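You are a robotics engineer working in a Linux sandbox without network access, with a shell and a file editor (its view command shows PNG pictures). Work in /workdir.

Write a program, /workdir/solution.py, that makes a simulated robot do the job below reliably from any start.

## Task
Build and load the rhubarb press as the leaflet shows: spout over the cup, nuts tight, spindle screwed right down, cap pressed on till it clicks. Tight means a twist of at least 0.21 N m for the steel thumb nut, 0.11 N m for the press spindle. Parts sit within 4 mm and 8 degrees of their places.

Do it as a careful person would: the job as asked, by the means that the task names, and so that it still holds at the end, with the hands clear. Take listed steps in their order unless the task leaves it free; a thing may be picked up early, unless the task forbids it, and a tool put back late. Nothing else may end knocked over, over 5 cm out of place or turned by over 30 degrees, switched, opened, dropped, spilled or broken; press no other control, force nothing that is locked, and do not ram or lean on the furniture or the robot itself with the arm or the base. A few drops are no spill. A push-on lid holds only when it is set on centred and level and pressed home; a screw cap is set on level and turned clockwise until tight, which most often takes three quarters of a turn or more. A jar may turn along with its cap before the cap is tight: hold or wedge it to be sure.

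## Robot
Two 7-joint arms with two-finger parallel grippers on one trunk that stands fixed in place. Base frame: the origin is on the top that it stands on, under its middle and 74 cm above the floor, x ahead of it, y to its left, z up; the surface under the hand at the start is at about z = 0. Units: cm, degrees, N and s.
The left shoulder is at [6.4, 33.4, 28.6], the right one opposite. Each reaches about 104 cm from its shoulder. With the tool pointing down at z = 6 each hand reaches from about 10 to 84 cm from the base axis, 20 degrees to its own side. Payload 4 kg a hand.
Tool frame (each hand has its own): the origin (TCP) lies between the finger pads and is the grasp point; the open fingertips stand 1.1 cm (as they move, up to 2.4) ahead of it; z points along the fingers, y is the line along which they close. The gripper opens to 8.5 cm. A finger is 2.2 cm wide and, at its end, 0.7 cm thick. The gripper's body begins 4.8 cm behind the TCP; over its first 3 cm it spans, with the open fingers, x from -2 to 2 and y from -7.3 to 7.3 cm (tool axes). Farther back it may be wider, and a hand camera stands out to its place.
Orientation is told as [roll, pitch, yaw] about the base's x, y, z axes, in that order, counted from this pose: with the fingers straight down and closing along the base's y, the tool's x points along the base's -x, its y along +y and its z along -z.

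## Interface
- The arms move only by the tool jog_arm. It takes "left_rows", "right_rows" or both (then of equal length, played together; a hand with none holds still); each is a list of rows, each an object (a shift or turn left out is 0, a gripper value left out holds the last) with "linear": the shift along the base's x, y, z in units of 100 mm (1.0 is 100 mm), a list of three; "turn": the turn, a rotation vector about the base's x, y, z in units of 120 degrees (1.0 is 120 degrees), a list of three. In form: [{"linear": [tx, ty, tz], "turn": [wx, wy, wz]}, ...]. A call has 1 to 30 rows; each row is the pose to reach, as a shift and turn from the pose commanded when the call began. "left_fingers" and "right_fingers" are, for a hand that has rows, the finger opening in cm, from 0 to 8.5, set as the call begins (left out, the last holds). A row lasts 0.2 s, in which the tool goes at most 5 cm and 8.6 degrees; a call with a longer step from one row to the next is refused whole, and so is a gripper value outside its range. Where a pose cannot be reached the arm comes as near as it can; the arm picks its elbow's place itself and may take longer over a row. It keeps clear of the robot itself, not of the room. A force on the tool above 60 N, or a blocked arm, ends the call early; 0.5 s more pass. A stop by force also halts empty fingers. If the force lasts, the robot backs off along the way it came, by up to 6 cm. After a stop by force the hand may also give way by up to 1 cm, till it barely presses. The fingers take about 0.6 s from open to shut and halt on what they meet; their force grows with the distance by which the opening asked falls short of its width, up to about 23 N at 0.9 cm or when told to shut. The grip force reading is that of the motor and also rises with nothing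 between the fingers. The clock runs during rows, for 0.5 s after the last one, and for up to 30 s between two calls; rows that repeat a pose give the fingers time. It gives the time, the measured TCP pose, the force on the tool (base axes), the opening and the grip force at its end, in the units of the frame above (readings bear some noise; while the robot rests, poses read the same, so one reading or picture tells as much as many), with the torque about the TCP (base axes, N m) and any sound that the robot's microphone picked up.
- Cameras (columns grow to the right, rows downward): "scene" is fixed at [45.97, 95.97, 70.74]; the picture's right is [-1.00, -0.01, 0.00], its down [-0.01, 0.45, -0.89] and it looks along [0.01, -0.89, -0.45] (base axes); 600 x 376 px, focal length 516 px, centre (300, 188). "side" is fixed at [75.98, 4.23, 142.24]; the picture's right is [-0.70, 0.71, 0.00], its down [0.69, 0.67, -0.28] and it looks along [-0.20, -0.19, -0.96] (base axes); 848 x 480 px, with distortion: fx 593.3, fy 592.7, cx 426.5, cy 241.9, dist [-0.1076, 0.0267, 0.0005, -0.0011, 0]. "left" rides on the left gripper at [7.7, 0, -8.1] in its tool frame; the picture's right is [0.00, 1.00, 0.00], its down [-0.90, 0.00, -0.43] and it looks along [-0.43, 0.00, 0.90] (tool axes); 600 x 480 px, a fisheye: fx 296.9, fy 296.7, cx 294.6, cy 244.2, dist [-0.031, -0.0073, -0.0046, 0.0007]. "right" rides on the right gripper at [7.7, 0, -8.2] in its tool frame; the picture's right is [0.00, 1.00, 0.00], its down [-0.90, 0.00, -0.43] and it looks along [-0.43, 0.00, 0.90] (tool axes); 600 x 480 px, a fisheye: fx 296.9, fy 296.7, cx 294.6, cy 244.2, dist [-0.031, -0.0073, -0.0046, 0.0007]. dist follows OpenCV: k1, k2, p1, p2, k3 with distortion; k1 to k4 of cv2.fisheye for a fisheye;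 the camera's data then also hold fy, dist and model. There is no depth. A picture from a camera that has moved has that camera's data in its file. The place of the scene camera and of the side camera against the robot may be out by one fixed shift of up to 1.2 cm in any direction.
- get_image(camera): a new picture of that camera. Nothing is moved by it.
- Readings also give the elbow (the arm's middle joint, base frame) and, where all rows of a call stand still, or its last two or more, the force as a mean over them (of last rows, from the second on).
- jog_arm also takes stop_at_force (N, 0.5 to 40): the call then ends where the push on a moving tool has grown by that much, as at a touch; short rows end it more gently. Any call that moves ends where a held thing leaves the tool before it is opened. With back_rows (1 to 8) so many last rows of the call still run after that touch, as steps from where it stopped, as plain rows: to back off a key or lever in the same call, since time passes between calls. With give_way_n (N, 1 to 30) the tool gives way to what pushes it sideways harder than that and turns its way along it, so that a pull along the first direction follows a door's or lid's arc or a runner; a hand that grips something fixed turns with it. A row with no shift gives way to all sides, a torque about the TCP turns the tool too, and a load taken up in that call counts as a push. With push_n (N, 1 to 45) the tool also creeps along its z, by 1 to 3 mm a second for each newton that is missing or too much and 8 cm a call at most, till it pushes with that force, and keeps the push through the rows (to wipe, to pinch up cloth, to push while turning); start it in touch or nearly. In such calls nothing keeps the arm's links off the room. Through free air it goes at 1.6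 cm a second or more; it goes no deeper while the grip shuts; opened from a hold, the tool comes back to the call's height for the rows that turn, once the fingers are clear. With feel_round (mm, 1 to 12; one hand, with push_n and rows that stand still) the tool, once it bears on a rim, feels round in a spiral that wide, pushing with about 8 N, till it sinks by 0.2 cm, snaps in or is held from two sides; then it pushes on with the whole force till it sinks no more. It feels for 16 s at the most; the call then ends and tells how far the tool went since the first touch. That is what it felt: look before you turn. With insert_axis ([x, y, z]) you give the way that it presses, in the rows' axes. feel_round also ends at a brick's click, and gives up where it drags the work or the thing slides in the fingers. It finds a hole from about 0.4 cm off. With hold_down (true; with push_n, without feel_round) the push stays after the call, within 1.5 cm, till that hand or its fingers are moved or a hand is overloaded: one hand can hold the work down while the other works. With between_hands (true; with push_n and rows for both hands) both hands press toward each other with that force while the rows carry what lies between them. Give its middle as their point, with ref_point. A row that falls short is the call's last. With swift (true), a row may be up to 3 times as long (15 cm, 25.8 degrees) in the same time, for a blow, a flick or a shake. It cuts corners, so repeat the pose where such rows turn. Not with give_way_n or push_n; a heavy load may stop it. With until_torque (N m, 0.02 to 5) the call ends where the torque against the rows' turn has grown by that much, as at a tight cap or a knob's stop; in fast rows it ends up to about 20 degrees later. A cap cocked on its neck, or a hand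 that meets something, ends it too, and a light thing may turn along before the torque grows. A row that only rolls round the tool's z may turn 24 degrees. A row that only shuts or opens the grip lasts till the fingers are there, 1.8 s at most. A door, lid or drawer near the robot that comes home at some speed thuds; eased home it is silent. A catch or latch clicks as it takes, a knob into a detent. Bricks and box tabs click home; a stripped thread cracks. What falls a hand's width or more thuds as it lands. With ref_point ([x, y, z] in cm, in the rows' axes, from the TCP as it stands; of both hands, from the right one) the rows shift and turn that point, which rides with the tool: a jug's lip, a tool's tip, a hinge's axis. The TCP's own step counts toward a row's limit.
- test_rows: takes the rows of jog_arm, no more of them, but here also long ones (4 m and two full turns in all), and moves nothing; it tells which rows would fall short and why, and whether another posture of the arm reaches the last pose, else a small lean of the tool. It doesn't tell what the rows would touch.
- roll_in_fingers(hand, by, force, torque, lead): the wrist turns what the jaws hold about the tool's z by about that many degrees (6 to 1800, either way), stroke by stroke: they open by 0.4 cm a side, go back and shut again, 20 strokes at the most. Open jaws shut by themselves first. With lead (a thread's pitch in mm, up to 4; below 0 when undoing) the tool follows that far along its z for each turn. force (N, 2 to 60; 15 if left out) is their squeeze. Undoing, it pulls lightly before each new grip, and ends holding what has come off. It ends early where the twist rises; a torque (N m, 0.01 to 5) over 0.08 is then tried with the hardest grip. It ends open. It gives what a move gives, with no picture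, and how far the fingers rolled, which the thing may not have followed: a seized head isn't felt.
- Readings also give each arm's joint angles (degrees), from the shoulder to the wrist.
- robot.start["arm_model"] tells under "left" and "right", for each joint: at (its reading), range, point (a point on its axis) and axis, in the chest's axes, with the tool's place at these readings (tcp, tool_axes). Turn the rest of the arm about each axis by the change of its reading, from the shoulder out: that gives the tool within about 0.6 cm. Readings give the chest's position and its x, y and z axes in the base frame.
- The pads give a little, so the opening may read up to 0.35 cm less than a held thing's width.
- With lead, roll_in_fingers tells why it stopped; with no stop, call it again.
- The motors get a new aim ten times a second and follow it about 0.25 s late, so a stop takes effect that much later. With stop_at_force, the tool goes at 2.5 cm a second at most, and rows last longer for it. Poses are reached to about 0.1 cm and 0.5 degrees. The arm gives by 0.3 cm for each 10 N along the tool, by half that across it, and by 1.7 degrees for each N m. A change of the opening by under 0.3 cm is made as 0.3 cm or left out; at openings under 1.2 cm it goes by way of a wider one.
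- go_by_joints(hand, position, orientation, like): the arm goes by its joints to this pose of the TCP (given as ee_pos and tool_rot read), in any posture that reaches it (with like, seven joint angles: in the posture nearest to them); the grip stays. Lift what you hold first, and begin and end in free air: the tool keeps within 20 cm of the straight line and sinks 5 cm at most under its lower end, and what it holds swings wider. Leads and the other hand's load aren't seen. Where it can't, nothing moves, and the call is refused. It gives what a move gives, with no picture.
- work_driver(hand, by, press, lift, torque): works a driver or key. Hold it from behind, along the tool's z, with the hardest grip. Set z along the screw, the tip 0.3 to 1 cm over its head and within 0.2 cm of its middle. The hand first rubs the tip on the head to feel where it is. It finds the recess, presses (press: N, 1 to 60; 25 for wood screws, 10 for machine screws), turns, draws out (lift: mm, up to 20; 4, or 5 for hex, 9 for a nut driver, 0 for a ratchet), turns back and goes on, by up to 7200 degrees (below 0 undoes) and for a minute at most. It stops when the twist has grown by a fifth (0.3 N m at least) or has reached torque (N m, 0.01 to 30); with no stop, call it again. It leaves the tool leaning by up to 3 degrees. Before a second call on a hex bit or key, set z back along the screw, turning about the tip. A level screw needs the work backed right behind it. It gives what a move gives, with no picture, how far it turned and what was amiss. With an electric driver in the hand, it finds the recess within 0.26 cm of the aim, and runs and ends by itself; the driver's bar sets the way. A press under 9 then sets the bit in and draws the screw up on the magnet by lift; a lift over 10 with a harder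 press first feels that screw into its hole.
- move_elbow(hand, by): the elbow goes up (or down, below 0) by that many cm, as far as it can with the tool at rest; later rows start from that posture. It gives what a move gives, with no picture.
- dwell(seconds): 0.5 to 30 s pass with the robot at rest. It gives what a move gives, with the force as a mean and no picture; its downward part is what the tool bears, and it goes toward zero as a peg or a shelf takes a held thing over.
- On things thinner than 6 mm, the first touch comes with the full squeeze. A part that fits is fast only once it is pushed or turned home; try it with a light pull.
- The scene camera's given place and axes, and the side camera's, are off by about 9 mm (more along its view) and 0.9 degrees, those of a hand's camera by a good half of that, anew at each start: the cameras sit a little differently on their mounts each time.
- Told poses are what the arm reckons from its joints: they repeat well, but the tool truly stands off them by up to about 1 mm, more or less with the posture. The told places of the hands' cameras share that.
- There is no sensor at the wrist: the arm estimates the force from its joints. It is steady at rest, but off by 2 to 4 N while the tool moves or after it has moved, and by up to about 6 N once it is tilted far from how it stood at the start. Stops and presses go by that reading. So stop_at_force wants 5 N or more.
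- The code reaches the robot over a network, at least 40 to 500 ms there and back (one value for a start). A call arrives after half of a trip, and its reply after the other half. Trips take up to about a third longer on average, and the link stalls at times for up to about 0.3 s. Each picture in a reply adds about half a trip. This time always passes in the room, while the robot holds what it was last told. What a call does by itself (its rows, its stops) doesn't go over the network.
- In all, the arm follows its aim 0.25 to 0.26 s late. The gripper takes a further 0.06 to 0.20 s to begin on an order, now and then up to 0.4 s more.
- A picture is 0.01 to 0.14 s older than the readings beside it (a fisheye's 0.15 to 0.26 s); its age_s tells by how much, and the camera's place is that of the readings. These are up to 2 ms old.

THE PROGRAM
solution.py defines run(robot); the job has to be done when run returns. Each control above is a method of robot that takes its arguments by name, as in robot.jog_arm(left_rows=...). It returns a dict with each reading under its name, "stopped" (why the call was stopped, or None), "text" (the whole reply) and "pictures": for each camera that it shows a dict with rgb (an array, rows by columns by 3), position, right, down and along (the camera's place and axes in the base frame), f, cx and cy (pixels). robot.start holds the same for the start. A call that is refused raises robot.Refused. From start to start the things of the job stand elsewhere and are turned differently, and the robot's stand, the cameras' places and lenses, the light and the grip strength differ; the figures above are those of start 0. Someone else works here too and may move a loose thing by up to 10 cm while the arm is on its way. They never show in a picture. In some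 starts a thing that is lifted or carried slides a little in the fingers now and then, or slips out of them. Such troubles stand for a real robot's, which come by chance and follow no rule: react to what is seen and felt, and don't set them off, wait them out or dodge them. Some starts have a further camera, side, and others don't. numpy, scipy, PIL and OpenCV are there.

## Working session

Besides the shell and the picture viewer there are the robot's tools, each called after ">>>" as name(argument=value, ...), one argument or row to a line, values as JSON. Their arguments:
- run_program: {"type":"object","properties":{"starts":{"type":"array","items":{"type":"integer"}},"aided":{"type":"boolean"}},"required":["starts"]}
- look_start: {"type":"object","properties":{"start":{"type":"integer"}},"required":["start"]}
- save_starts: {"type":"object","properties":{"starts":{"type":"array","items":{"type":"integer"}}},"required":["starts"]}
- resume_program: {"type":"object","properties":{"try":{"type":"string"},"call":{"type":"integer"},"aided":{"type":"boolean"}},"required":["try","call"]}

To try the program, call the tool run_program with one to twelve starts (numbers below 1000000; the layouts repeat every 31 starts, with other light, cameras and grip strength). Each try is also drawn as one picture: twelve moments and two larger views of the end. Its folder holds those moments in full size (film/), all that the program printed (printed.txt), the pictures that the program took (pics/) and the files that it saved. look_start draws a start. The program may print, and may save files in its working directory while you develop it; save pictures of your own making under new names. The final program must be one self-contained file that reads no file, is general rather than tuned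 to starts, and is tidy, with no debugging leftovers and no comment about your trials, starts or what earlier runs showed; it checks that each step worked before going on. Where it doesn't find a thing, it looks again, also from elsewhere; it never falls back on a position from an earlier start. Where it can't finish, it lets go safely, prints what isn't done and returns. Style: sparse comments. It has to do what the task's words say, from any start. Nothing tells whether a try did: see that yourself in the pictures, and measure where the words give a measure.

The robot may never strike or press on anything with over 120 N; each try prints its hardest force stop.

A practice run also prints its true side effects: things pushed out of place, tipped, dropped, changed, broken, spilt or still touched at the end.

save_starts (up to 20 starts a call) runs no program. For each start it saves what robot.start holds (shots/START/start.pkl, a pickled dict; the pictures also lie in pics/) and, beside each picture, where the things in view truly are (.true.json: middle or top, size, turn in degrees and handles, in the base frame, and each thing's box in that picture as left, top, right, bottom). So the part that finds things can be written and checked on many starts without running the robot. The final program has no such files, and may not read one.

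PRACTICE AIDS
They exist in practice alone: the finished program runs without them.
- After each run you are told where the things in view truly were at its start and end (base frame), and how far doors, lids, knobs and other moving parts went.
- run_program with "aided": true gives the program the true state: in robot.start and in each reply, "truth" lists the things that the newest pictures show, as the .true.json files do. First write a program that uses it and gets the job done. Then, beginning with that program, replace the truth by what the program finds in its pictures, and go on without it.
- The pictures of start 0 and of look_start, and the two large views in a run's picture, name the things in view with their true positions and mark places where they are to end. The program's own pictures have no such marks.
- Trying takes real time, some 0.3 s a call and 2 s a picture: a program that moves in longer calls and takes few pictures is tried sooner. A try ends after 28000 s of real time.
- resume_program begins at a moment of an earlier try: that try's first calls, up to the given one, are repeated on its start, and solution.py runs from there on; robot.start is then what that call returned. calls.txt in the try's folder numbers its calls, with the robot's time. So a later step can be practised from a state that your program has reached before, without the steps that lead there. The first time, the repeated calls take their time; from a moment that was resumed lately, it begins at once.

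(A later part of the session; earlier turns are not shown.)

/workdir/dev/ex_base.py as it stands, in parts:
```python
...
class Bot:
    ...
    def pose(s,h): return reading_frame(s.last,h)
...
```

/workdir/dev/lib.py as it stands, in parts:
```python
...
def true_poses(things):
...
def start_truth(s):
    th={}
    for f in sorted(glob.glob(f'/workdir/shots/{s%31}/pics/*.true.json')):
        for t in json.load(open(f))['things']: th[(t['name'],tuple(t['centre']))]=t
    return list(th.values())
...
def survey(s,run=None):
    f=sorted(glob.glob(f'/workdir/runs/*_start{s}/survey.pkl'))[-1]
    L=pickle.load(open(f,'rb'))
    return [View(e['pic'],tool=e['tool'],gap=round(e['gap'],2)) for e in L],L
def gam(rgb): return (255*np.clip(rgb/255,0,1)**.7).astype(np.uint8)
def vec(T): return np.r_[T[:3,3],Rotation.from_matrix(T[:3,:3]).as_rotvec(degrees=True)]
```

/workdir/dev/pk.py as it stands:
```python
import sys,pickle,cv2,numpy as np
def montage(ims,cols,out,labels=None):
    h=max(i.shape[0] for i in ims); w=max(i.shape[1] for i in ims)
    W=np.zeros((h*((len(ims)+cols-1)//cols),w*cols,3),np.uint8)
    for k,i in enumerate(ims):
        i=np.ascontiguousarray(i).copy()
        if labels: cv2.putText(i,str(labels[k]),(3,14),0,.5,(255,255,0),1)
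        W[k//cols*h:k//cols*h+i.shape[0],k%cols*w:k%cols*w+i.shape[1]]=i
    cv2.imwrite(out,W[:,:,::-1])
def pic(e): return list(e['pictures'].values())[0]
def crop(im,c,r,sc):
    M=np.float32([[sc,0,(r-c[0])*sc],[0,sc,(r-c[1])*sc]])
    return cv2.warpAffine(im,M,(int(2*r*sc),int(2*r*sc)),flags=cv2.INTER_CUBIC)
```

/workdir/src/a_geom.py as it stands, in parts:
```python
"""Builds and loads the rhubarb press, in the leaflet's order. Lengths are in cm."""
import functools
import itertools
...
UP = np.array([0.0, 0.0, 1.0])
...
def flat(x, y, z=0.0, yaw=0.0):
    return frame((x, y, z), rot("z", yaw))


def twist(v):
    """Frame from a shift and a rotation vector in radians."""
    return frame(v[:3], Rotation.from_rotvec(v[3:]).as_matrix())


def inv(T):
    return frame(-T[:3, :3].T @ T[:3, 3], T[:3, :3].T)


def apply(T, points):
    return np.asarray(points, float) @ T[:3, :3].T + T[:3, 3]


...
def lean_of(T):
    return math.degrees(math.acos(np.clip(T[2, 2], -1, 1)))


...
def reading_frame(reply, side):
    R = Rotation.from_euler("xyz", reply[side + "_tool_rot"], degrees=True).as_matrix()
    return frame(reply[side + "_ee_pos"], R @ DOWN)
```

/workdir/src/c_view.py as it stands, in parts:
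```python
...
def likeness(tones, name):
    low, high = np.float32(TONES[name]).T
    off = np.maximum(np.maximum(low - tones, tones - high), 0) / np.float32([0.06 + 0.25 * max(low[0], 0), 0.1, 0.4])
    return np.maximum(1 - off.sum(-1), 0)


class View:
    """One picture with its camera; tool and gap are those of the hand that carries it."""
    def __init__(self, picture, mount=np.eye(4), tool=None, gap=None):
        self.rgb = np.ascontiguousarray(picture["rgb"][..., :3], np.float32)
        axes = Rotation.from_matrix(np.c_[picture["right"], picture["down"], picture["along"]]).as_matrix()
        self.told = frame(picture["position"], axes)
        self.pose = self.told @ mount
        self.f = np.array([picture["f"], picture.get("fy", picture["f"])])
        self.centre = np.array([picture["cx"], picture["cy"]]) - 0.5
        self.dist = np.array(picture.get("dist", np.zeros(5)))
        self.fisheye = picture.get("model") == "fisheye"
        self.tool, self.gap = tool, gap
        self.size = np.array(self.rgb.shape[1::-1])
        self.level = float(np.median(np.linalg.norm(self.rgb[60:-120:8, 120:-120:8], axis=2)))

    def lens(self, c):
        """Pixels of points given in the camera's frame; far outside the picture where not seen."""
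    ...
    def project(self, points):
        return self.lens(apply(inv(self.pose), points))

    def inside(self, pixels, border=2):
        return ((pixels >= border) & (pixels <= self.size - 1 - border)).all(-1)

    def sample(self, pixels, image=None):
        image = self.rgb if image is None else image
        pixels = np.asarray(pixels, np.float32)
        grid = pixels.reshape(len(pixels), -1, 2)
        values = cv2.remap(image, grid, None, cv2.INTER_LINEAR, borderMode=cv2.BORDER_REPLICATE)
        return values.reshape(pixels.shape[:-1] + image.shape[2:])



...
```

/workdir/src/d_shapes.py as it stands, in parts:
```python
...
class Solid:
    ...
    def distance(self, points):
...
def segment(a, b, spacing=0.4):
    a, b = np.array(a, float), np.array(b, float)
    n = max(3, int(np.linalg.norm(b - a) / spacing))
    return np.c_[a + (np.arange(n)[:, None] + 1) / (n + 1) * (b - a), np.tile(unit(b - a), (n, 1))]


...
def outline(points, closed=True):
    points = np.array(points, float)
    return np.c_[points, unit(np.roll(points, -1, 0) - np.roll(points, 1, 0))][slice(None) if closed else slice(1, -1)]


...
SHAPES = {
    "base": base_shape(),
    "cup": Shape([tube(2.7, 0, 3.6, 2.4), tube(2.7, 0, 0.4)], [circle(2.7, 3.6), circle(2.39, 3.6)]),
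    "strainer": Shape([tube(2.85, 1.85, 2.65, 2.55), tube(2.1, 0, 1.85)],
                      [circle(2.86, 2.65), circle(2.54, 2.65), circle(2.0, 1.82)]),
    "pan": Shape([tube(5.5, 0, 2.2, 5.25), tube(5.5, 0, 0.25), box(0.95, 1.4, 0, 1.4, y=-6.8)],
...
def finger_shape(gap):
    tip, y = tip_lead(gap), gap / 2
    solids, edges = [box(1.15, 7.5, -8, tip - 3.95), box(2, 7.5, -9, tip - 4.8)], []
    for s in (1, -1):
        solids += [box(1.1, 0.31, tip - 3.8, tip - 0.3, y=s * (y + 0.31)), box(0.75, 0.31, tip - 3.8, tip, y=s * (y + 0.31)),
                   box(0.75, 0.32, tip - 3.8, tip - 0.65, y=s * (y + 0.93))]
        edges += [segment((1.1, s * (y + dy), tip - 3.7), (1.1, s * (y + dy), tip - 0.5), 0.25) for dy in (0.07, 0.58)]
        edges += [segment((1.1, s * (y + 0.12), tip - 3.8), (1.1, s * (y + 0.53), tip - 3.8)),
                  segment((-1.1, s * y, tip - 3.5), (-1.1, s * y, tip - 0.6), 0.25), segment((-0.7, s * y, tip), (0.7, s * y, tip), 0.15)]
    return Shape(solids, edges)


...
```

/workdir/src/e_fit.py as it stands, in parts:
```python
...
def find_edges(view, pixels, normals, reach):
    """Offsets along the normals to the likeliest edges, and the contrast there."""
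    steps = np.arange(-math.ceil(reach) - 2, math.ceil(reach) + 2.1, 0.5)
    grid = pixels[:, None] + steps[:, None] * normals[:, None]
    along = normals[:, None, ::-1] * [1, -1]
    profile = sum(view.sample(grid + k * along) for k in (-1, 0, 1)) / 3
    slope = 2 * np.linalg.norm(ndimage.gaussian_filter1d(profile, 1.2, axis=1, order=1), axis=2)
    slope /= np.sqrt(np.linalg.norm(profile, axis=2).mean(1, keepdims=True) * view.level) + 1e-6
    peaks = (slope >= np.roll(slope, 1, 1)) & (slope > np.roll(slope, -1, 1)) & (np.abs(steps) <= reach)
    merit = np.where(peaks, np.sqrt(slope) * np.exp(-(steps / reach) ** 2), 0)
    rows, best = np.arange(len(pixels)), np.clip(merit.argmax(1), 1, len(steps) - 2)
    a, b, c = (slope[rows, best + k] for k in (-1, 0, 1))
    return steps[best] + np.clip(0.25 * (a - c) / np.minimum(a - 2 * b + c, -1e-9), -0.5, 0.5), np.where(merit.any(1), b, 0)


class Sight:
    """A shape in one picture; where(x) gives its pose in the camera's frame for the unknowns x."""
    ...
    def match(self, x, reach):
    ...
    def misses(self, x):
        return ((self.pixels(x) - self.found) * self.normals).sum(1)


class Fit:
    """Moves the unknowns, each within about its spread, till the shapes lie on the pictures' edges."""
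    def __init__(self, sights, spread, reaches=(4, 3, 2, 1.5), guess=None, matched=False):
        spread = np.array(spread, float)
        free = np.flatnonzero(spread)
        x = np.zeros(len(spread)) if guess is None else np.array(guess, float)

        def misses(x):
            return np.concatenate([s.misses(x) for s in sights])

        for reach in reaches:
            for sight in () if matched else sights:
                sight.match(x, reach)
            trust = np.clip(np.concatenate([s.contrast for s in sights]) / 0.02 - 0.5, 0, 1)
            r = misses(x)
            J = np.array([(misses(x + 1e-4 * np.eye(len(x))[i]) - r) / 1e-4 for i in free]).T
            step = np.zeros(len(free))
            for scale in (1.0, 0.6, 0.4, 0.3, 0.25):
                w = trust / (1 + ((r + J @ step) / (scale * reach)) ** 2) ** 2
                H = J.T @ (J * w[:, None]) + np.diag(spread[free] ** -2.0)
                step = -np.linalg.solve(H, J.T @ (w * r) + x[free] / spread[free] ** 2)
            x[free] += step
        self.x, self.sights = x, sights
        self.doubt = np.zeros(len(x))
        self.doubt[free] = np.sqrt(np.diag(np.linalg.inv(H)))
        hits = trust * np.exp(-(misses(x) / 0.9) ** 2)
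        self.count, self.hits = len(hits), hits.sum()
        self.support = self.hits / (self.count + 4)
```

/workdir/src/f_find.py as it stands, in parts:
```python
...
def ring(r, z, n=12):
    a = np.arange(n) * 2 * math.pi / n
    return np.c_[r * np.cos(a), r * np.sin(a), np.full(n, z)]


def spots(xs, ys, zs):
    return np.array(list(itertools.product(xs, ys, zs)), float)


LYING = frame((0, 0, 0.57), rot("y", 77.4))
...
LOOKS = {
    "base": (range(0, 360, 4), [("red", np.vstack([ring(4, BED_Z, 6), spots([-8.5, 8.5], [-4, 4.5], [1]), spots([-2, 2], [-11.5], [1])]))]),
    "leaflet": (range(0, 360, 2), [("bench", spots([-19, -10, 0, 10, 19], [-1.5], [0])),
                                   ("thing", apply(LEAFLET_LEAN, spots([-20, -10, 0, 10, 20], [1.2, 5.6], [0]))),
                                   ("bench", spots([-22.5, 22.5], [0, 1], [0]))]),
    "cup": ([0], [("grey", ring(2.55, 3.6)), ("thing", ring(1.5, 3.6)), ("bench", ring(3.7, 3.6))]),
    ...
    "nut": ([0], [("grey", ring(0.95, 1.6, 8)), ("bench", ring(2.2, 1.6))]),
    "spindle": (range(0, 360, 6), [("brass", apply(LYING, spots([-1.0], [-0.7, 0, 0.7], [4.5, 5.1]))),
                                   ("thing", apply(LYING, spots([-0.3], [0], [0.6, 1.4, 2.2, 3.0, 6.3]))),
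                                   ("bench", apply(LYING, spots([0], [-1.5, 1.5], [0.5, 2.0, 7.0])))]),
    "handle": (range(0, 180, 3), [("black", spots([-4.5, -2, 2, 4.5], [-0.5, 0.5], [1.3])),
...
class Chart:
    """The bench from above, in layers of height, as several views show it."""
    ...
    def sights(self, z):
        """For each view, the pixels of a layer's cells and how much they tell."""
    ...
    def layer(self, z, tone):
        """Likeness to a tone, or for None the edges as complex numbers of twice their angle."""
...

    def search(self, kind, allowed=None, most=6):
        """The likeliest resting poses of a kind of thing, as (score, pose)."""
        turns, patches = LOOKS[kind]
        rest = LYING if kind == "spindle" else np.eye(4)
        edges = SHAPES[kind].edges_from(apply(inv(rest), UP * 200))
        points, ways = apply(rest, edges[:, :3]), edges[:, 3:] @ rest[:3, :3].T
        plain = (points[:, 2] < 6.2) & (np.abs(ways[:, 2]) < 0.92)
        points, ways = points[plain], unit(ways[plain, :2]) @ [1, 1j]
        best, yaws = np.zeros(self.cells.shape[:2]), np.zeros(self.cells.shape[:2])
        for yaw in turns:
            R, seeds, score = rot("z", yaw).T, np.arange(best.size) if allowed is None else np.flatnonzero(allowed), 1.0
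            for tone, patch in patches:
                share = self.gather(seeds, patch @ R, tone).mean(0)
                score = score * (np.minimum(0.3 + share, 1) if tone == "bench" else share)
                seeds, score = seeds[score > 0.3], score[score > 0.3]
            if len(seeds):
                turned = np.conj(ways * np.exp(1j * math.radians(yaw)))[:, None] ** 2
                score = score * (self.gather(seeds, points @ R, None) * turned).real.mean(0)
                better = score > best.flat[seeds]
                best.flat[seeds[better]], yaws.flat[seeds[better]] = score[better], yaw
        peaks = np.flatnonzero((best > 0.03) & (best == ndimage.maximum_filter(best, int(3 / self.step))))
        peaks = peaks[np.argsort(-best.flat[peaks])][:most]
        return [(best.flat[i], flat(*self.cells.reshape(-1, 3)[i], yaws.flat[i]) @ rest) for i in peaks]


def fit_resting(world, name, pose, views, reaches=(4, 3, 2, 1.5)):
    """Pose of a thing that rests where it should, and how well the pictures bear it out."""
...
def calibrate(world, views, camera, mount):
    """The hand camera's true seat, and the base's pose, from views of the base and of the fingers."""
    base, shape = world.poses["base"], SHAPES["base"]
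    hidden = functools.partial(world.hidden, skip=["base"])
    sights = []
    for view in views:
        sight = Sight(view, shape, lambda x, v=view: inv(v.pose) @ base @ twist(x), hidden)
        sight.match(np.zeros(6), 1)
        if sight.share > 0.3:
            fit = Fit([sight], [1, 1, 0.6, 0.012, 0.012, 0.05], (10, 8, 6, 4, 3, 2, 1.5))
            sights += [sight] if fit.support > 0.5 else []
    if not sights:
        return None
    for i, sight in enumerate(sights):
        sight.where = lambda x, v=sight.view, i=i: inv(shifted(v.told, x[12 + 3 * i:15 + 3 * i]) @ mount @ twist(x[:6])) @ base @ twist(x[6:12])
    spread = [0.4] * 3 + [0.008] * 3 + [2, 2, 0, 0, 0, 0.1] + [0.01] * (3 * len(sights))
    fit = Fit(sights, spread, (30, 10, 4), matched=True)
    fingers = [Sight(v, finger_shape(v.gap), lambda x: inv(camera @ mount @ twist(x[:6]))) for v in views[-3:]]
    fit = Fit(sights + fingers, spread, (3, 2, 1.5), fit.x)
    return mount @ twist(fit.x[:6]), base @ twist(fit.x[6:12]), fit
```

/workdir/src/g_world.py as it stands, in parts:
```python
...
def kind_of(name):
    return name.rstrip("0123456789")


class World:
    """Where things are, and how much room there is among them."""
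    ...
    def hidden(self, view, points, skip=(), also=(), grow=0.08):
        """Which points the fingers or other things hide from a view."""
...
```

View /workdir/pics/m1.png

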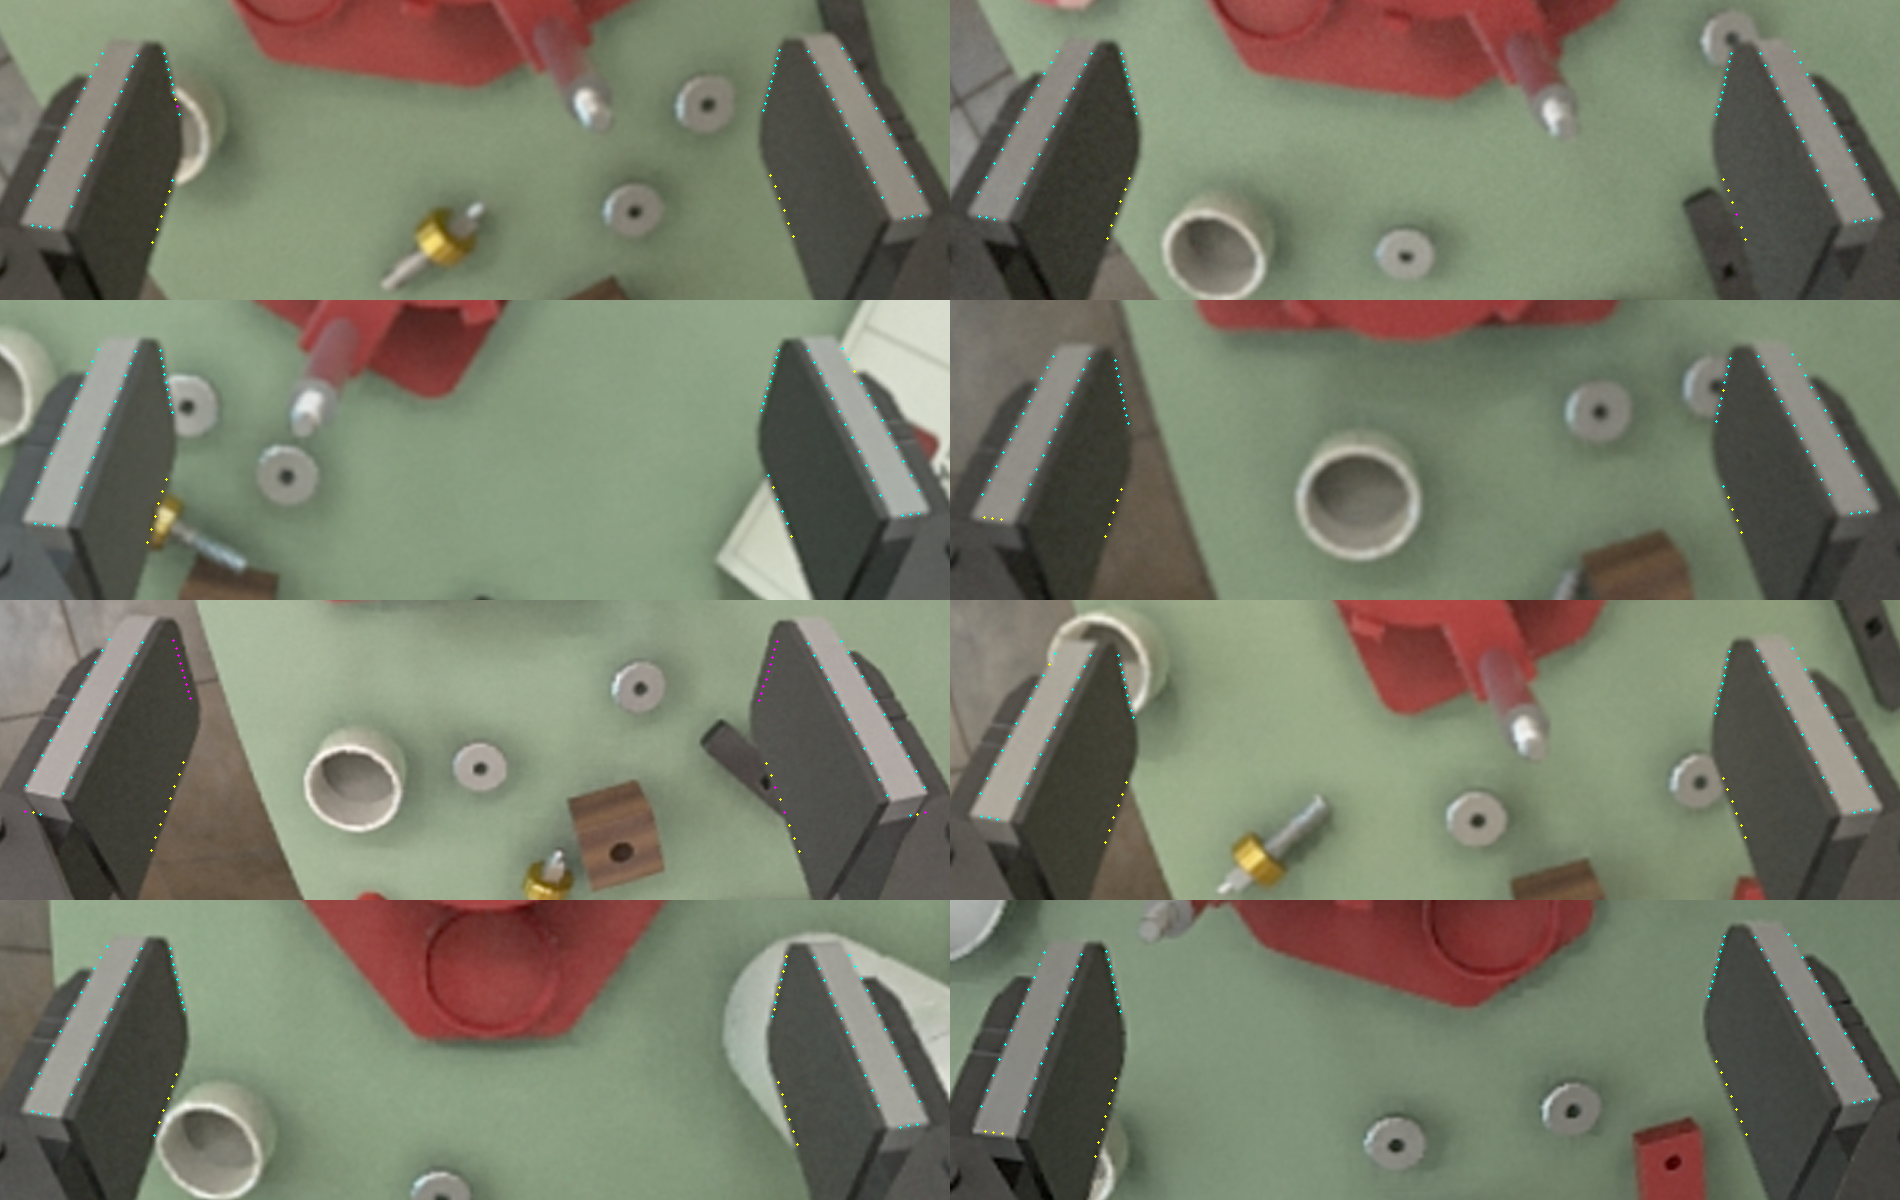

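```bash
cd /workdir; python3 - <<'E'
p='/workdir/src/d_shapes.py'; s=open(p).read()
s=s.replace('''tip - 3.8)),
                  segment((-1.1, s * y, tip - 3.5), (-1.1, s * y, tip - 0.6), 0.25), segment((-0.7, s * y, tip), (0.7, s * y, tip), 0.15)]''','''tip - 3.8), 0.08),
                  segment((-0.7, s * y, tip), (0.7, s * y, tip), 0.15)]''')
open(p,'w').write(s)
p='/workdir/src/f_find.py'; s=open(p).read()
i=s.index("    for i, sight in enumerate(sights):\n        sight.where")
s=s[:i]+'''    for i, sight in enumerate(sights):
        sight.where = lambda x, v=sight.view, i=i: inv(v.told @ mount @ twist(x[:6]) @ twist(x[12 + 6 * i:18 + 6 * i])) @ base @ twist(x[6:12])
    spread = [0.6] * 3 + [0.008] * 3 + [2, 2, 0, 0, 0, 0.1] + [0.05, 0.05, 0.1, 0.001, 0.001, 0.001] * len(sights)
    x = Fit(sights, spread, (30, 10, 4, 2), matched=True).x
    if DEBUG: print('base only',vec(twist(x)))
    still = copy.copy(views[-1])
    still.rgb = np.mean([v.rgb for v in views if v.gap == still.gap], 0)
    fingers = Sight(still, finger_shape(still.gap), lambda dx: inv(camera @ mount @ twist(x[:6] + dx)))
    starts = [[*d, 0, 0, 0] for d in itertools.product((-0.2, 0, 0.2), (-0.3, -0.15, 0, 0.15, 0.3), (-0.4, 0, 0.4))]
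    tries = [Fit([fingers], [1, 1, 1, 0, 0, 0.01], (3, 2, 1.5), start) for start in starts]
    fingers.match(max(tries, key=lambda fit: fit.support).x, 1.5)
    fingers.where = lambda x: inv(camera @ mount @ twist(x[:6]))
    fit = Fit(sights + [fingers], spread, (10, 4, 2, 1.5), x, matched=True)
    return mount @ twist(fit.x[:6]), base @ twist(fit.x[6:12]), fit
'''
open(p,'w').write(s)
p='/workdir/src/a_geom.py'; s=open(p).read()
s=s.replace('import functools','import copy\nimport functools')
open(p,'w').write(s)
E
cat > /tmp/t.py <<'E'
exec(open('/workdir/dev/lib.py').read())
DEBUG=1
for G in (1,2.0):
  for s in (0,3,4,9,11,19,24,29):
    V,L=survey(s); P=true_poses(start_truth(s)); B=P['base']; W=World(); t=time.time(); o=[]
    st=pickle.load(open(f'shots/{s}/start.pkl','rb')); side=L[0]['side']; cam=inv(reading_frame(st,side))@View(st['pictures'][side]).told
    W.poses['base']=Chart(W,V[:1],B[:2,3]+[3,-2],22,.4).search('base')[0][1]
    for v in V: v.rgb=v.level*(v.rgb/v.level)**G/G
    M,b,f=calibrate(W,V[:3],cam,np.eye(4))
    print(G,s,'     ',vec(M),vec(inv(B)@b)[[0,1,5]],round(f.support,2),np.mean(np.exp(-(f.sights[-1].misses(f.x)/.9)**2)).round(2),f.x[14::6],round(time.time()-t,1))
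E
python3 /tmp/t.py
```

```text
Traceback (most recent call last):
  File "/tmp/t.py", line 9, in <module>
    M,b,f=calibrate(W,V[:3],cam,np.eye(4))
          ~~~~~~~~~^^^^^^^^^^^^^^^^^^^^^^^
  File "/workdir/src/f_find.py", line 141, in calibrate
    if DEBUG: print('base only',vec(twist(x)))
                                    ~~~~~^^^
  File "/workdir/src/a_geom.py", line 47, in twist
    return frame(v[:3], Rotation.from_rotvec(v[3:]).as_matrix())
                        ~~~~~~~~~~~~~~~~~~~~^^^^^^^
  File "scipy/spatial/transform/_rotation.pyx", line 1280, in scipy.spatial.transform._rotation.Rotation.from_rotvec
ValueError: Expected `rot_vec` to have shape (3,) or (N, 3), got (27,)
```

```bash
cd /workdir; sed -i 's/from_rotvec(v\[3:\])/from_rotvec(v[3:6])/' src/a_geom.py; python3 /tmp/t.py
```

```text
base only [-0.27 -0.24 -0.24 -0.19 -0.06  0.14]
1 0       [-0.3  -0.19 -0.09 -0.13 -0.03  0.09] [ 0.01 -0.05 -0.37] 0.74 0.94 [-0.04 -0.1  -0.14] 0.9
base only [0.17 0.05 0.21 0.14 0.28 0.26]
1 3       [0.16 0.07 0.35 0.16 0.28 0.19] [-0.07  0.09 -0.37] 0.73 0.92 [-0.06 -0.07 -0.09] 0.9
base only [-0.55 -0.29 -0.99 -0.65 -0.03  0.06]
1 4       [-0.75 -0.14 -0.83 -0.49  0.23 -0.43] [ 0.03  0.05 -0.31] 0.78 0.94 [-0.1  -0.12] 0.7
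base only [-0.27  0.16 -1.13 -0.01  0.19 -0.08]
1 9       [-0.22  0.3  -0.99  0.16  0.13  0.09] [-0.02  0.06 -0.26] 0.73 0.89 [-0.08 -0.08 -0.11] 0.8
base only [-0.04  0.11  1.35 -0.34  0.18 -0.25]
1 11       [-0.03  0.25  1.5  -0.17  0.17 -0.21] [-0.03  0.06  0.06] 0.81 0.94 [-0.1  -0.08 -0.08] 0.8
base only [ 0.03  0.13 -0.28  0.35  0.26  0.31]
1 19       [ 0.01  0.22 -0.12  0.45  0.27  0.31] [-0.03 -0.03  0.07] 0.8 0.92 [-0.15 -0.07 -0.11] 0.7
base only [ 0.19 -0.25 -0.75 -0.35  0.19  0.07]
1 24       [ 0.25 -0.17 -0.66 -0.27  0.12 -0.07] [ 0.05  0.03 -0.35] 0.74 0.88 [-0.09 -0.07 -0.04] 0.7
base only [-0.69 -0.45 -0.46 -0.28 -0.46 -0.01]
1 29       [-0.76 -0.4  -0.38 -0.23 -0.4   0.5 ] [-0.13  0.07  0.71] 0.81 0.89 [-0.05 -0.06] 0.8
base only [-0.31 -0.27 -0.1  -0.23 -0.01  0.07]
2.0 0       [-0.3  -0.19 -0.1  -0.14 -0.02  0.08] [ 0.01 -0.05 -0.29] 0.74 0.87 [ 0.  0. -0.] 0.7
base only [ 0.13 -0.01  0.37  0.05  0.32  0.15]
2.0 3       [0.15 0.06 0.35 0.13 0.3  0.04] [-0.07  0.08 -0.19] 0.72 0.89 [0.   0.02 0.02] 0.7
base only [-0.53 -0.3  -0.92 -0.64 -0.04  0.05]
2.0 4       [-0.75 -0.14 -0.85 -0.46  0.23 -0.42] [ 0.03  0.05 -0.32] 0.78 0.86 [-0.06 -0.07] 0.7
base only [-0.13  0.1  -0.99 -0.06 -0.01 -0.1 ]
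2.0 9       [-0.2   0.3  -0.99  0.17  0.07  0.13] [-0.01  0.05 -0.16] 0.71 0.84 [-0.01  0.01 -0.  ] 0.8
base only [-0.06  0.09  1.44 -0.37  0.2  -0.28]
2.0 11       [-0.04  0.24  1.49 -0.2   0.18 -0.25] [-0.02  0.06  0.07] 0.8 0.86 [-0.03 -0.01 -0.01] 0.7
base only [-0.04  0.12 -0.19  0.34  0.34  0.07]
2.0 19       [-0.01  0.21 -0.13  0.45  0.3   0.21] [-0.03 -0.03  0.17] 0.77 0.84 [-0.11  0.   -0.02] 0.7
base only [ 0.18 -0.3  -0.63 -0.43  0.21 -0.2 ]
2.0 24       [ 0.21 -0.2  -0.64 -0.3   0.18 -0.35] [ 0.04  0.05 -0.11] 0.75 0.84 [-0.02 -0.03  0.03] 0.8
base only [-0.83 -0.44 -0.35 -0.26 -0.32  0.02]
2.0 29       [-0.78 -0.38 -0.38 -0.17 -0.37  0.32] [-0.12  0.08  0.91] 0.66 0.84 [0.01 0.01 0.02] 0.9
```

```bash
cd /workdir; python3 - <<'E'
p='/workdir/src/e_fit.py'; s=open(p).read()
s=s.replace("profile = sum(view.sample(grid + k * along) for k in (-1, 0, 1)) / 3","profile = sum(view.sample(grid + k * along, view.light) for k in (-1, 0, 1)) / 3")
s=s.replace('''    slope = 2 * np.linalg.norm(ndimage.gaussian_filter1d(profile, 1.2, axis=1, order=1), axis=2)
    slope /= np.sqrt(np.linalg.norm(profile, axis=2).mean(1, keepdims=True) * view.level) + 1e-6
''','''    slope = 2 * np.linalg.norm(ndimage.gaussian_filter1d(profile, 1.2, axis=1, order=1), axis=2)
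    slope /= np.linalg.norm(profile, axis=2).mean(1, keepdims=True) ** 0.75 + 0.05
''')
s=s.replace("/ 0.02 - 0.5, 0, 1)","/ 0.03 - 0.6, 0, 1)")
open(p,'w').write(s)
p='/workdir/src/c_view.py'; s=open(p).read()
s=s.replace('''axis=2)))
''','''axis=2)))
        self.light = (self.rgb / self.level) ** 2
''').replace('''    def sample(self, pixels, image=None):
        image = self.rgb if image is None else image
''','''    @staticmethod
    def sample(pixels, image):
''')
open(p,'w').write(s)
p='/workdir/src/f_find.py'; s=open(p).read()
s=s.replace("    if DEBUG: print('base only',vec(twist(x)))\n","").replace("still.rgb = np.mean([v.rgb for","still.light = np.mean([v.light for")
s=s.replace('''    def search(self''','''    def bench(self):
        """Cells that show bare bench, and cells within its outline."""
        bare = self.layer(0, "bench").reshape(self.cells.shape[:2]) > 0.5
        labels = ndimage.label(ndimage.binary_opening(bare, iterations=3))[0]
        sizes = np.bincount(labels.ravel())[1:]
        top = np.zeros(bare.shape, np.uint8)
        if len(sizes):
            cv2.fillConvexPoly(top, cv2.convexHull(np.argwhere(labels == 1 + sizes.argmax())[:, ::-1]), 1)
        return bare & (top > 0), top > 0

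    def search(self''')
open(p,'w').write(s)
E
cat >> dev/lib.py <<'E'
def calibrated(s):
    V,L=survey(s); P=true_poses(start_truth(s)); W=World()
    st=pickle.load(open(f'/workdir/shots/{s%31}/start.pkl','rb')); side=L[0]['side']; cam=inv(reading_frame(st,side))@View(st['pictures'][side]).told
    W.poses['base']=Chart(W,V[:1],P['base'][:2,3],22,.4).search('base')[0][1]
    M,W.poses['base'],f=calibrate(W,V,cam,np.eye(4))
    for v in V: v.pose=v.told@M
    return V,W,P
E
cat > /tmp/t.py <<'E'
exec(open('/workdir/dev/lib.py').read())
R={}
for s in (0,3,4,9,11,19,24,29):
    V,W,P=calibrated(s); t=time.time()
    C=Chart(W,V,W.poses['base'][:2,3],60,.3); bare,top=C.bench()
    for k in LOOKS:
        if k=='base': continue
        c=C.search(k,top,4); good=[];bad=[]
        for sc,T in c:
            T2,f=fit_resting(W,k,T,V)
            mid=apply(T2,[0,0,3.85]) if k=='spindle' else T2[:3,3]
            d=min([np.linalg.norm((Q[:2,3]-mid[:2])) for n,Q in P.items() if kind_of(n)==k]+[99])
            (good if d<1.5 else bad).append('%2d/%2d'%(sc*100,f.support*100)+('(%.1f)'%d if d<1.5 and d>.25 else ''))
        R.setdefault(k,[]).append(' '.join(good)+' ['+' '.join(bad[:2])+']')
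    print(s,round(time.time()-t,1),end='; ')
print()
for k,v in R.items(): print(k,' | '.join(v))
E
python3 /tmp/t.py
```

```text
0 22.9; 3 24.9; 4 23.4; 9 23.8; 11 21.6; 19 22.9; 24 24.6; 29 20.6; 
leaflet 80/54(0.3) [42/36 36/28] | 80/53(0.3) [44/41 37/23] |  [75/54 43/36] | 83/74 [50/55 47/45] | 84/70(0.3) [45/46 42/32] | 71/63 [39/28 37/34] |  [77/63 54/38] | 81/52 [41/34 32/33]
cup 86/77 [48/24 18/30] | 85/73 [30/24 21/29] | 87/77 [39/35 17/31] | 88/76 [34/38 21/36] | 89/84 [82/49 23/38] | 77/82 [46/28 21/38] | 87/80 [30/29 15/18] | 81/70 [23/31 22/26]
strainer 83/62 [14/23 12/24] | 76/68 [ 9/28  4/23] | 86/72 [ 5/23] | 76/65 [ 8/24  7/32] | 80/69 [18/35  5/17] | 65/71 [10/18 10/20] | 81/64 [] | 56/57 [10/23  8/24]
pan 81/63 [30/23 19/33] | 78/58 [26/23 24/29] | 77/60 [23/25 19/30] | 74/59 [37/25 23/29] | 73/63 [30/25 28/36] | 73/64 [22/29 20/32] | 78/59 [30/27 20/30] | 77/67 [35/25 19/35]
basket 38/79 [ 3/20] | 34/81 [] | 36/73(0.3) [ 5/26  5/24] | 38/66 [] | 38/70 [] | 38/70 [] | 34/70 [ 4/23  3/16] | 36/65 []
bag 83/72 81/67 [18/64 12/34] | 80/69 76/52 [18/61 14/33] | 75/72 73/57 [14/37 13/26] | 76/58 74/52 [15/43 11/41] | 80/64 74/63 [16/42 12/36] | 81/66 78/69 [17/31 10/33] | 80/74 77/70 [11/30  8/40] | 82/65(0.3) 78/55 [13/35  9/48]
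disc 94/85 [21/43 17/26] | 94/83 [21/32 21/31] | 93/84 [32/56 13/16] | 95/82 [23/41 19/29] | 95/86 [25/24 24/40] | 94/77 [23/46 22/35] | 94/74 [36/59 22/21] | 95/64 [27/29 22/29]
plate 81/69 [] | 79/69 [] | 75/73 [] | 79/72 [] | 79/64 [] | 80/69 [ 7/25] | 78/69 [] | 82/67 []
beam 73/88 [18/44 17/37] | 71/77 [18/32 17/35] | 70/85 [19/44 18/22] | 73/88 [17/36 16/40] | 74/85 [20/33 18/41] | 73/89 [21/23 18/43] | 72/70 [19/28 17/32] | 71/64 [20/28 18/28]
nut 67/80 59/81 [16/28 13/29] | 63/84 59/80 [23/83 15/31] | 63/75 63/78 [58/82 56/81] | 64/71 63/79 [43/80 13/36] | 65/79 59/78 [50/75 17/28] | 62/77 56/77 [40/77 15/32] | 64/69 61/68 [37/71 34/74] | 65/70 61/66 [17/42 14/47]
spindle 16/64 [14/28  8/31] |  [12/27  8/29] |  [14/34 11/26] | 13/48 [12/30  7/22] | 17/58 [14/35 11/43] | 16/57 [11/29  8/33] |  5/35 [13/27 11/32] | 15/52 [ 8/34  7/21]
handle 59/76 [10/33  8/33] | 46/76 [ 9/39  5/23] | 44/64 [13/20 11/34] | 65/76 [ 4/23  4/28] | 57/81 [15/43 13/27] | 51/71 [12/39  9/32] | 52/53 [ 7/30  7/23] | 60/62 [15/39 13/39]
cap 59/69 [26/51 22/49] | 63/69 [25/49 24/46] | 50/67 [19/33 17/29] | 56/63 [20/37 19/57] | 55/71 [25/59 22/24] | 62/68 [25/37 21/49] | 65/59 [21/44 20/54] | 46/56 [35/50 25/41]
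holder  [63/76 28/32] |  [35/61 30/26] |  [44/72 29/22] |  [56/74 17/25] |  [56/72 18/49] |  [58/78 15/25] |  [42/50 21/30] |  [56/61 37/30]
```

```bash
cd /workdir; cat > /tmp/t.py <<'E'
exec(open('/workdir/dev/lib.py').read())
ims=[]
for s in (0,4,9,11,19,29):
    V,W,P=calibrated(s); c=P['spindle'][:3,3]
    C=Chart(W,V,c[:2],6,.15); n=len(C.cells)
    v=min(V,key=lambda v:np.linalg.norm(v.pose[:3,3]-c)+100*(not v.inside(v.project(c)) or W.hidden(v,c[None],grow=1.5)[0]))
    px=v.project(C.cells+UP*1.5); a=gam(v.sample(px,v.rgb))
    b=np.dstack([C.layer(2.5,'brass'),C.layer(1,'thing'),C.layer(1,'grey')]).reshape(n,n,3)*255
    e=np.repeat(np.abs(C.layer(1.5,None)).reshape(n,n,1)*255,3,2)
    ims.append(cv2.resize(np.vstack([a,b,e]).astype(np.uint8),None,fx=3.5,fy=3.5,interpolation=cv2.INTER_CUBIC))
montage(ims,6,'pics/m1.png')
E
python3 /tmp/t.py
```

```text
(no output)
```

View /workdir/pics/m1.png

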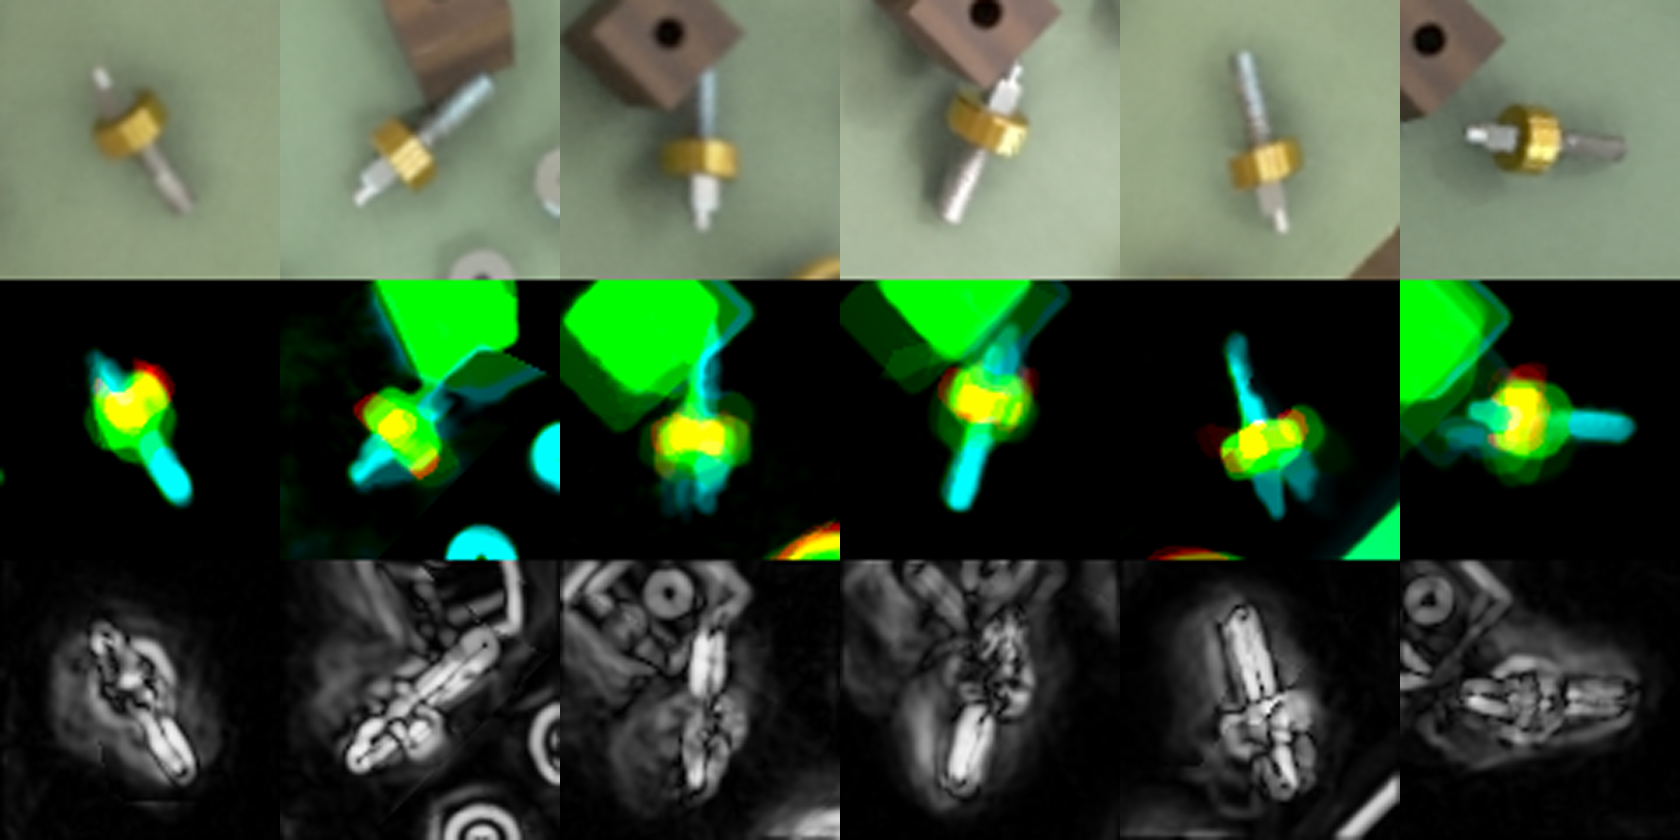

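```bash
cd /workdir; python3 - <<'E'
p='/workdir/src/f_find.py'; s=open(p).read()
s=s.replace('''        plain = (points[:, 2] < 6.2) & (np.abs(ways[:, 2]) < 0.92)
''','''        plain = (points[:, 2] < 6.2) & (np.abs(ways[:, 2]) < 0.92) & ((kind != "spindle") | (edges[:, 5] > 0.9))
''')
s=s.replace('''("brass", apply(LYING, spots([-1.0], [-0.7, 0, 0.7], [4.5, 5.1]))),
                                   ("thing", apply(LYING, spots([-0.3], [0], [0.6, 1.4, 2.2, 3.0, 6.3]))),
                                   ("bench", apply(LYING, spots([0], [-1.5, 1.5], [0.5, 2.0, 7.0])))]''','''("brass", apply(LYING, spots([-1.0], [-0.6, 0, 0.6], [4.6, 5.0]))),
                                   ("thing", apply(LYING, spots([-0.3], [0], [0.7, 1.4, 2.1, 2.8, 6.3]))),
                                   ("bench", apply(LYING, spots([0], [-1.6, 1.6], [0.5, 2.0, 7.3])))]''')
s=s.replace("seeds, score = seeds[score > 0.3], score[score > 0.3]","seeds, score = seeds[score > 0.25], score[score > 0.25]")
s+='''

ORDER = "leaflet beam pan basket disc plate strainer bag cup holder handle spindle nut cap".split()
LEAST = {"basket": 0.1, "spindle": 0.06, "handle": 0.12, "cap": 0.13, "holder": 0.1}


def crowded(world, name, pose):
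    """Whether a thing at this pose would lie within another."""
    cloud = apply(pose, SHAPES[kind_of(name)].cloud)
    middle = cloud.mean(0)
    for other, at in world.poses.items():
        if other != name:
            shape = SHAPES[kind_of(other)]
            local = apply(inv(at), np.vstack([cloud, middle]))
            if np.mean(np.min([s.distance(local) for s in shape.solids], 0) < -0.15) > 0.2:
                return True
            if other != "base" and np.linalg.norm((apply(at, shape.middle) - middle)[:2]) < 1.8:
                return True
    return False


def find(world, chart, name, allowed=None):
    """The best resting pose for a thing in a chart that no other thing takes, or None."""
    kind, found = kind_of(name), []
    if kind == "spindle" and "holder" in world.poses:
        upright = world.poses["holder"] @ flat(0, 0, 0.4)
        pose, fit = fit_resting(world, name, upright, chart.views, (3, 2, 1.5))
        if tone_share(world, chart.views, name, apply(upright, ring(1.1, 5.5)), "brass") > 0.4:
            return pose
    for score, pose in chart.search(kind, allowed):
        if score > LEAST.get(kind, 0.2) and not crowded(world, name, pose):
            pose, fit = fit_resting(world, name, pose, chart.views)
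            if fit.support > 0.4 and score * fit.support > LEAST.get(kind, 0.2):
                found.append((score * fit.support, pose))
    if DEBUG: print(name,np.array([f[0] for f in found]),end=' ')
    return max(found, key=lambda f: f[0])[1] if found else None


def tone_share(world, views, name, points, tone, also=()):
    """How much of what the views show of these points has that tone."""
    shares = []
    for view in views:
        pixels = view.project(points)
        seen = view.inside(pixels) & ~world.hidden(view, points, [name], also)
        shares += list(likeness(view.sample(pixels, view.tones), tone)[seen])
    return sum(shares) / (len(shares) + 0.5)
'''
open(p,'w').write(s)
E
cat > /tmp/t.py <<'E'
exec(open('/workdir/dev/lib.py').read())
DEBUG=1
import cProfile,pstats
for s in (0,3,4,9,11,19,24,29):
    V,W,P=calibrated(s); t=time.time()
    pr=cProfile.Profile(); pr.enable()
    C=Chart(W,V,W.poses['base'][:2,3],58,.3); bare,top=C.bench()
    for k in ORDER:
        for n in ([k+'1',k+'2'] if k in('bag','nut','leaflet') else [k]):
            T=find(W,C,n,top)
            if T is None: print('MISSING',end=' '); continue
            W.poses[n]=T; mid=apply(T,[0,0,3.85]) if k=='spindle' and lean_of(T)>40 else T[:3,3]
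            d=min([np.linalg.norm((Q[:2,3]-mid[:2])) for m,Q in P.items() if kind_of(m)==k]+[99])
            if d>.25 and k not in('holder',): print('OFF %.1f'%d,end=' ')
            if k=='spindle': print(round(lean_of(T)),end=' ')
    pr.disable(); print(s,round(time.time()-t,1))
pstats.Stats(pr).sort_stats('cumtime').print_stats(14)
E
python3 /tmp/t.py | cut -c1-420
```

```text
leaflet1 [0.44] OFF 0.3 leaflet2 [] MISSING beam [0.64] pan [0.53] basket [0.32] disc [0.81] plate [0.57] strainer [0.52] bag1 [0.61 0.55] bag2 [0.55] cup [0.67] holder [0.48] handle [0.48] spindle [0.33] 78 nut1 [0.54 0.52] nut2 [0.52] cap [0.42 0.14] 0 24.6
leaflet1 [0.43] OFF 0.3 leaflet2 [] MISSING beam [0.57] pan [0.48] basket [0.28] disc [0.79] plate [0.56] strainer [0.52] bag1 [0.56 0.41] bag2 [0.41] cup [0.63] holder [0.22] handle [0.37] 0 nut1 [0.55 0.48 0.22] nut2 [0.48 0.22] cap [0.43 0.14] 3 24.7
leaflet1 [0.41] OFF 99.0 leaflet2 [] MISSING beam [0.61] pan [0.47] OFF 0.3 basket [0.26] OFF 0.3 disc [0.79] plate [0.54] strainer [0.62] bag1 [0.56 0.44] bag2 [0.44] cup [0.67] holder [0.32] handle [0.28] spindle [0.17] OFF 0.8 84 nut1 [0.48 0.48 0.48 0.46] OFF 65.3 nut2 [0.48 0.48 0.46] cap [0.35] 4 27.1
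leaflet1 [0.62 0.28 0.21] leaflet2 [] MISSING beam [0.63] pan [0.44] basket [0.25] disc [0.78] plate [0.58] strainer [0.5] bag1 [0.45 0.41] bag2 [0.41] cup [0.68] holder [0.42] handle [0.49] spindle [0.23] 77 nut1 [0.53 0.47 0.35] nut2 [0.47 0.35] cap [0.4] 9 26.8
leaflet1 [0.6] OFF 0.3 leaflet2 [] MISSING beam [0.61] pan [0.48] basket [0.25] disc [0.83] plate [0.52] strainer [0.57] bag1 [0.51 0.49] bag2 [0.49] cup [0.76] holder [0.4] handle [0.5] spindle [0.28] 76 nut1 [0.54 0.48 0.39] nut2 [0.48 0.39] cap [0.38 0.15] 11 25.5
leaflet1 [0.46] leaflet2 [] MISSING beam [0.64] pan [0.47] basket [0.26] disc [0.73] plate [0.54] strainer [0.49] bag1 [0.54 0.56] bag2 [0.54] cup [0.63] holder [0.44] handle [0.36] spindle [0.24] 78 nut1 [0.48 0.47 0.32] nut2 [0.47 0.32] cap [0.42] 19 27.9
leaflet1 [0.49] OFF 99.0 leaflet2 [] MISSING beam [0.48] pan [0.52] basket [0.23] disc [0.71 0.21] plate [0.55] strainer [0.54] bag1 [0.6  0.56] bag2 [0.56] cup [0.7] holder [0.2] handle [0.29] 0 nut1 [0.44 0.43 0.27 0.29] nut2 [0.43 0.27 0.29] cap [0.41] 24 24.6
leaflet1 [0.42] leaflet2 [] MISSING beam [0.46] pan [0.52] basket [0.25] disc [0.61] plate [0.56] strainer [0.31] bag1 [0.52 0.44] OFF 0.3 bag2 [0.44] cup [0.59] holder [0.35] handle [0.38] spindle [0.16] 77 nut1 [0.47 0.42] nut2 [0.42] cap [0.27 0.18] 29 27.3
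         2186332 function calls (2186307 primitive calls) in 27.270 seconds

   Ordered by: cumulative time
   List reduced from 312 to 14 due to restriction <14>

   ncalls  tottime  percall  cumtime  percall filename:lineno(function)
       17    0.002    0.000   25.809    1.518 /workdir/src/f_find.py:181(find)
       17    2.066    0.122   23.031    1.355 /workdir/src/f_find.py:93(search)
     2610    0.669    0.000   19.622    0.008 /workdir/src/f_find.py:79(gather)
    69955    0.175    0.000   17.009    0.000 /workdir/src/f_find.py:63(layer)
       38    0.298    0.008   14.576    0.384 /workdir/src/f_find.py:51(sights)
     1088    0.453    0.000   14.439    0.013 /workdir/src/g_world.py:30(hidden)
     3133    0.034    0.000   12.489    0.004 /workdir/src/d_shapes.py:91(hides)
    19205    3.280    0.000   12.402    0.001 /workdir/src/d_shapes.py:18(hides)
   109540   11.225    0.000   11.225    0.000 {method 'reduce' of 'numpy.ufunc' objects}
    20755    0.015    0.000    3.717    0.000 {method 'max' of 'numpy.ndarray' objects}
    19205    0.013    0.000    3.644    0.000 {method 'min' of 'numpy.ndarray' objects}
       44    0.002    0.000    2.587    0.059 /workdir/src/f_find.py:118(fit_resting)
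```

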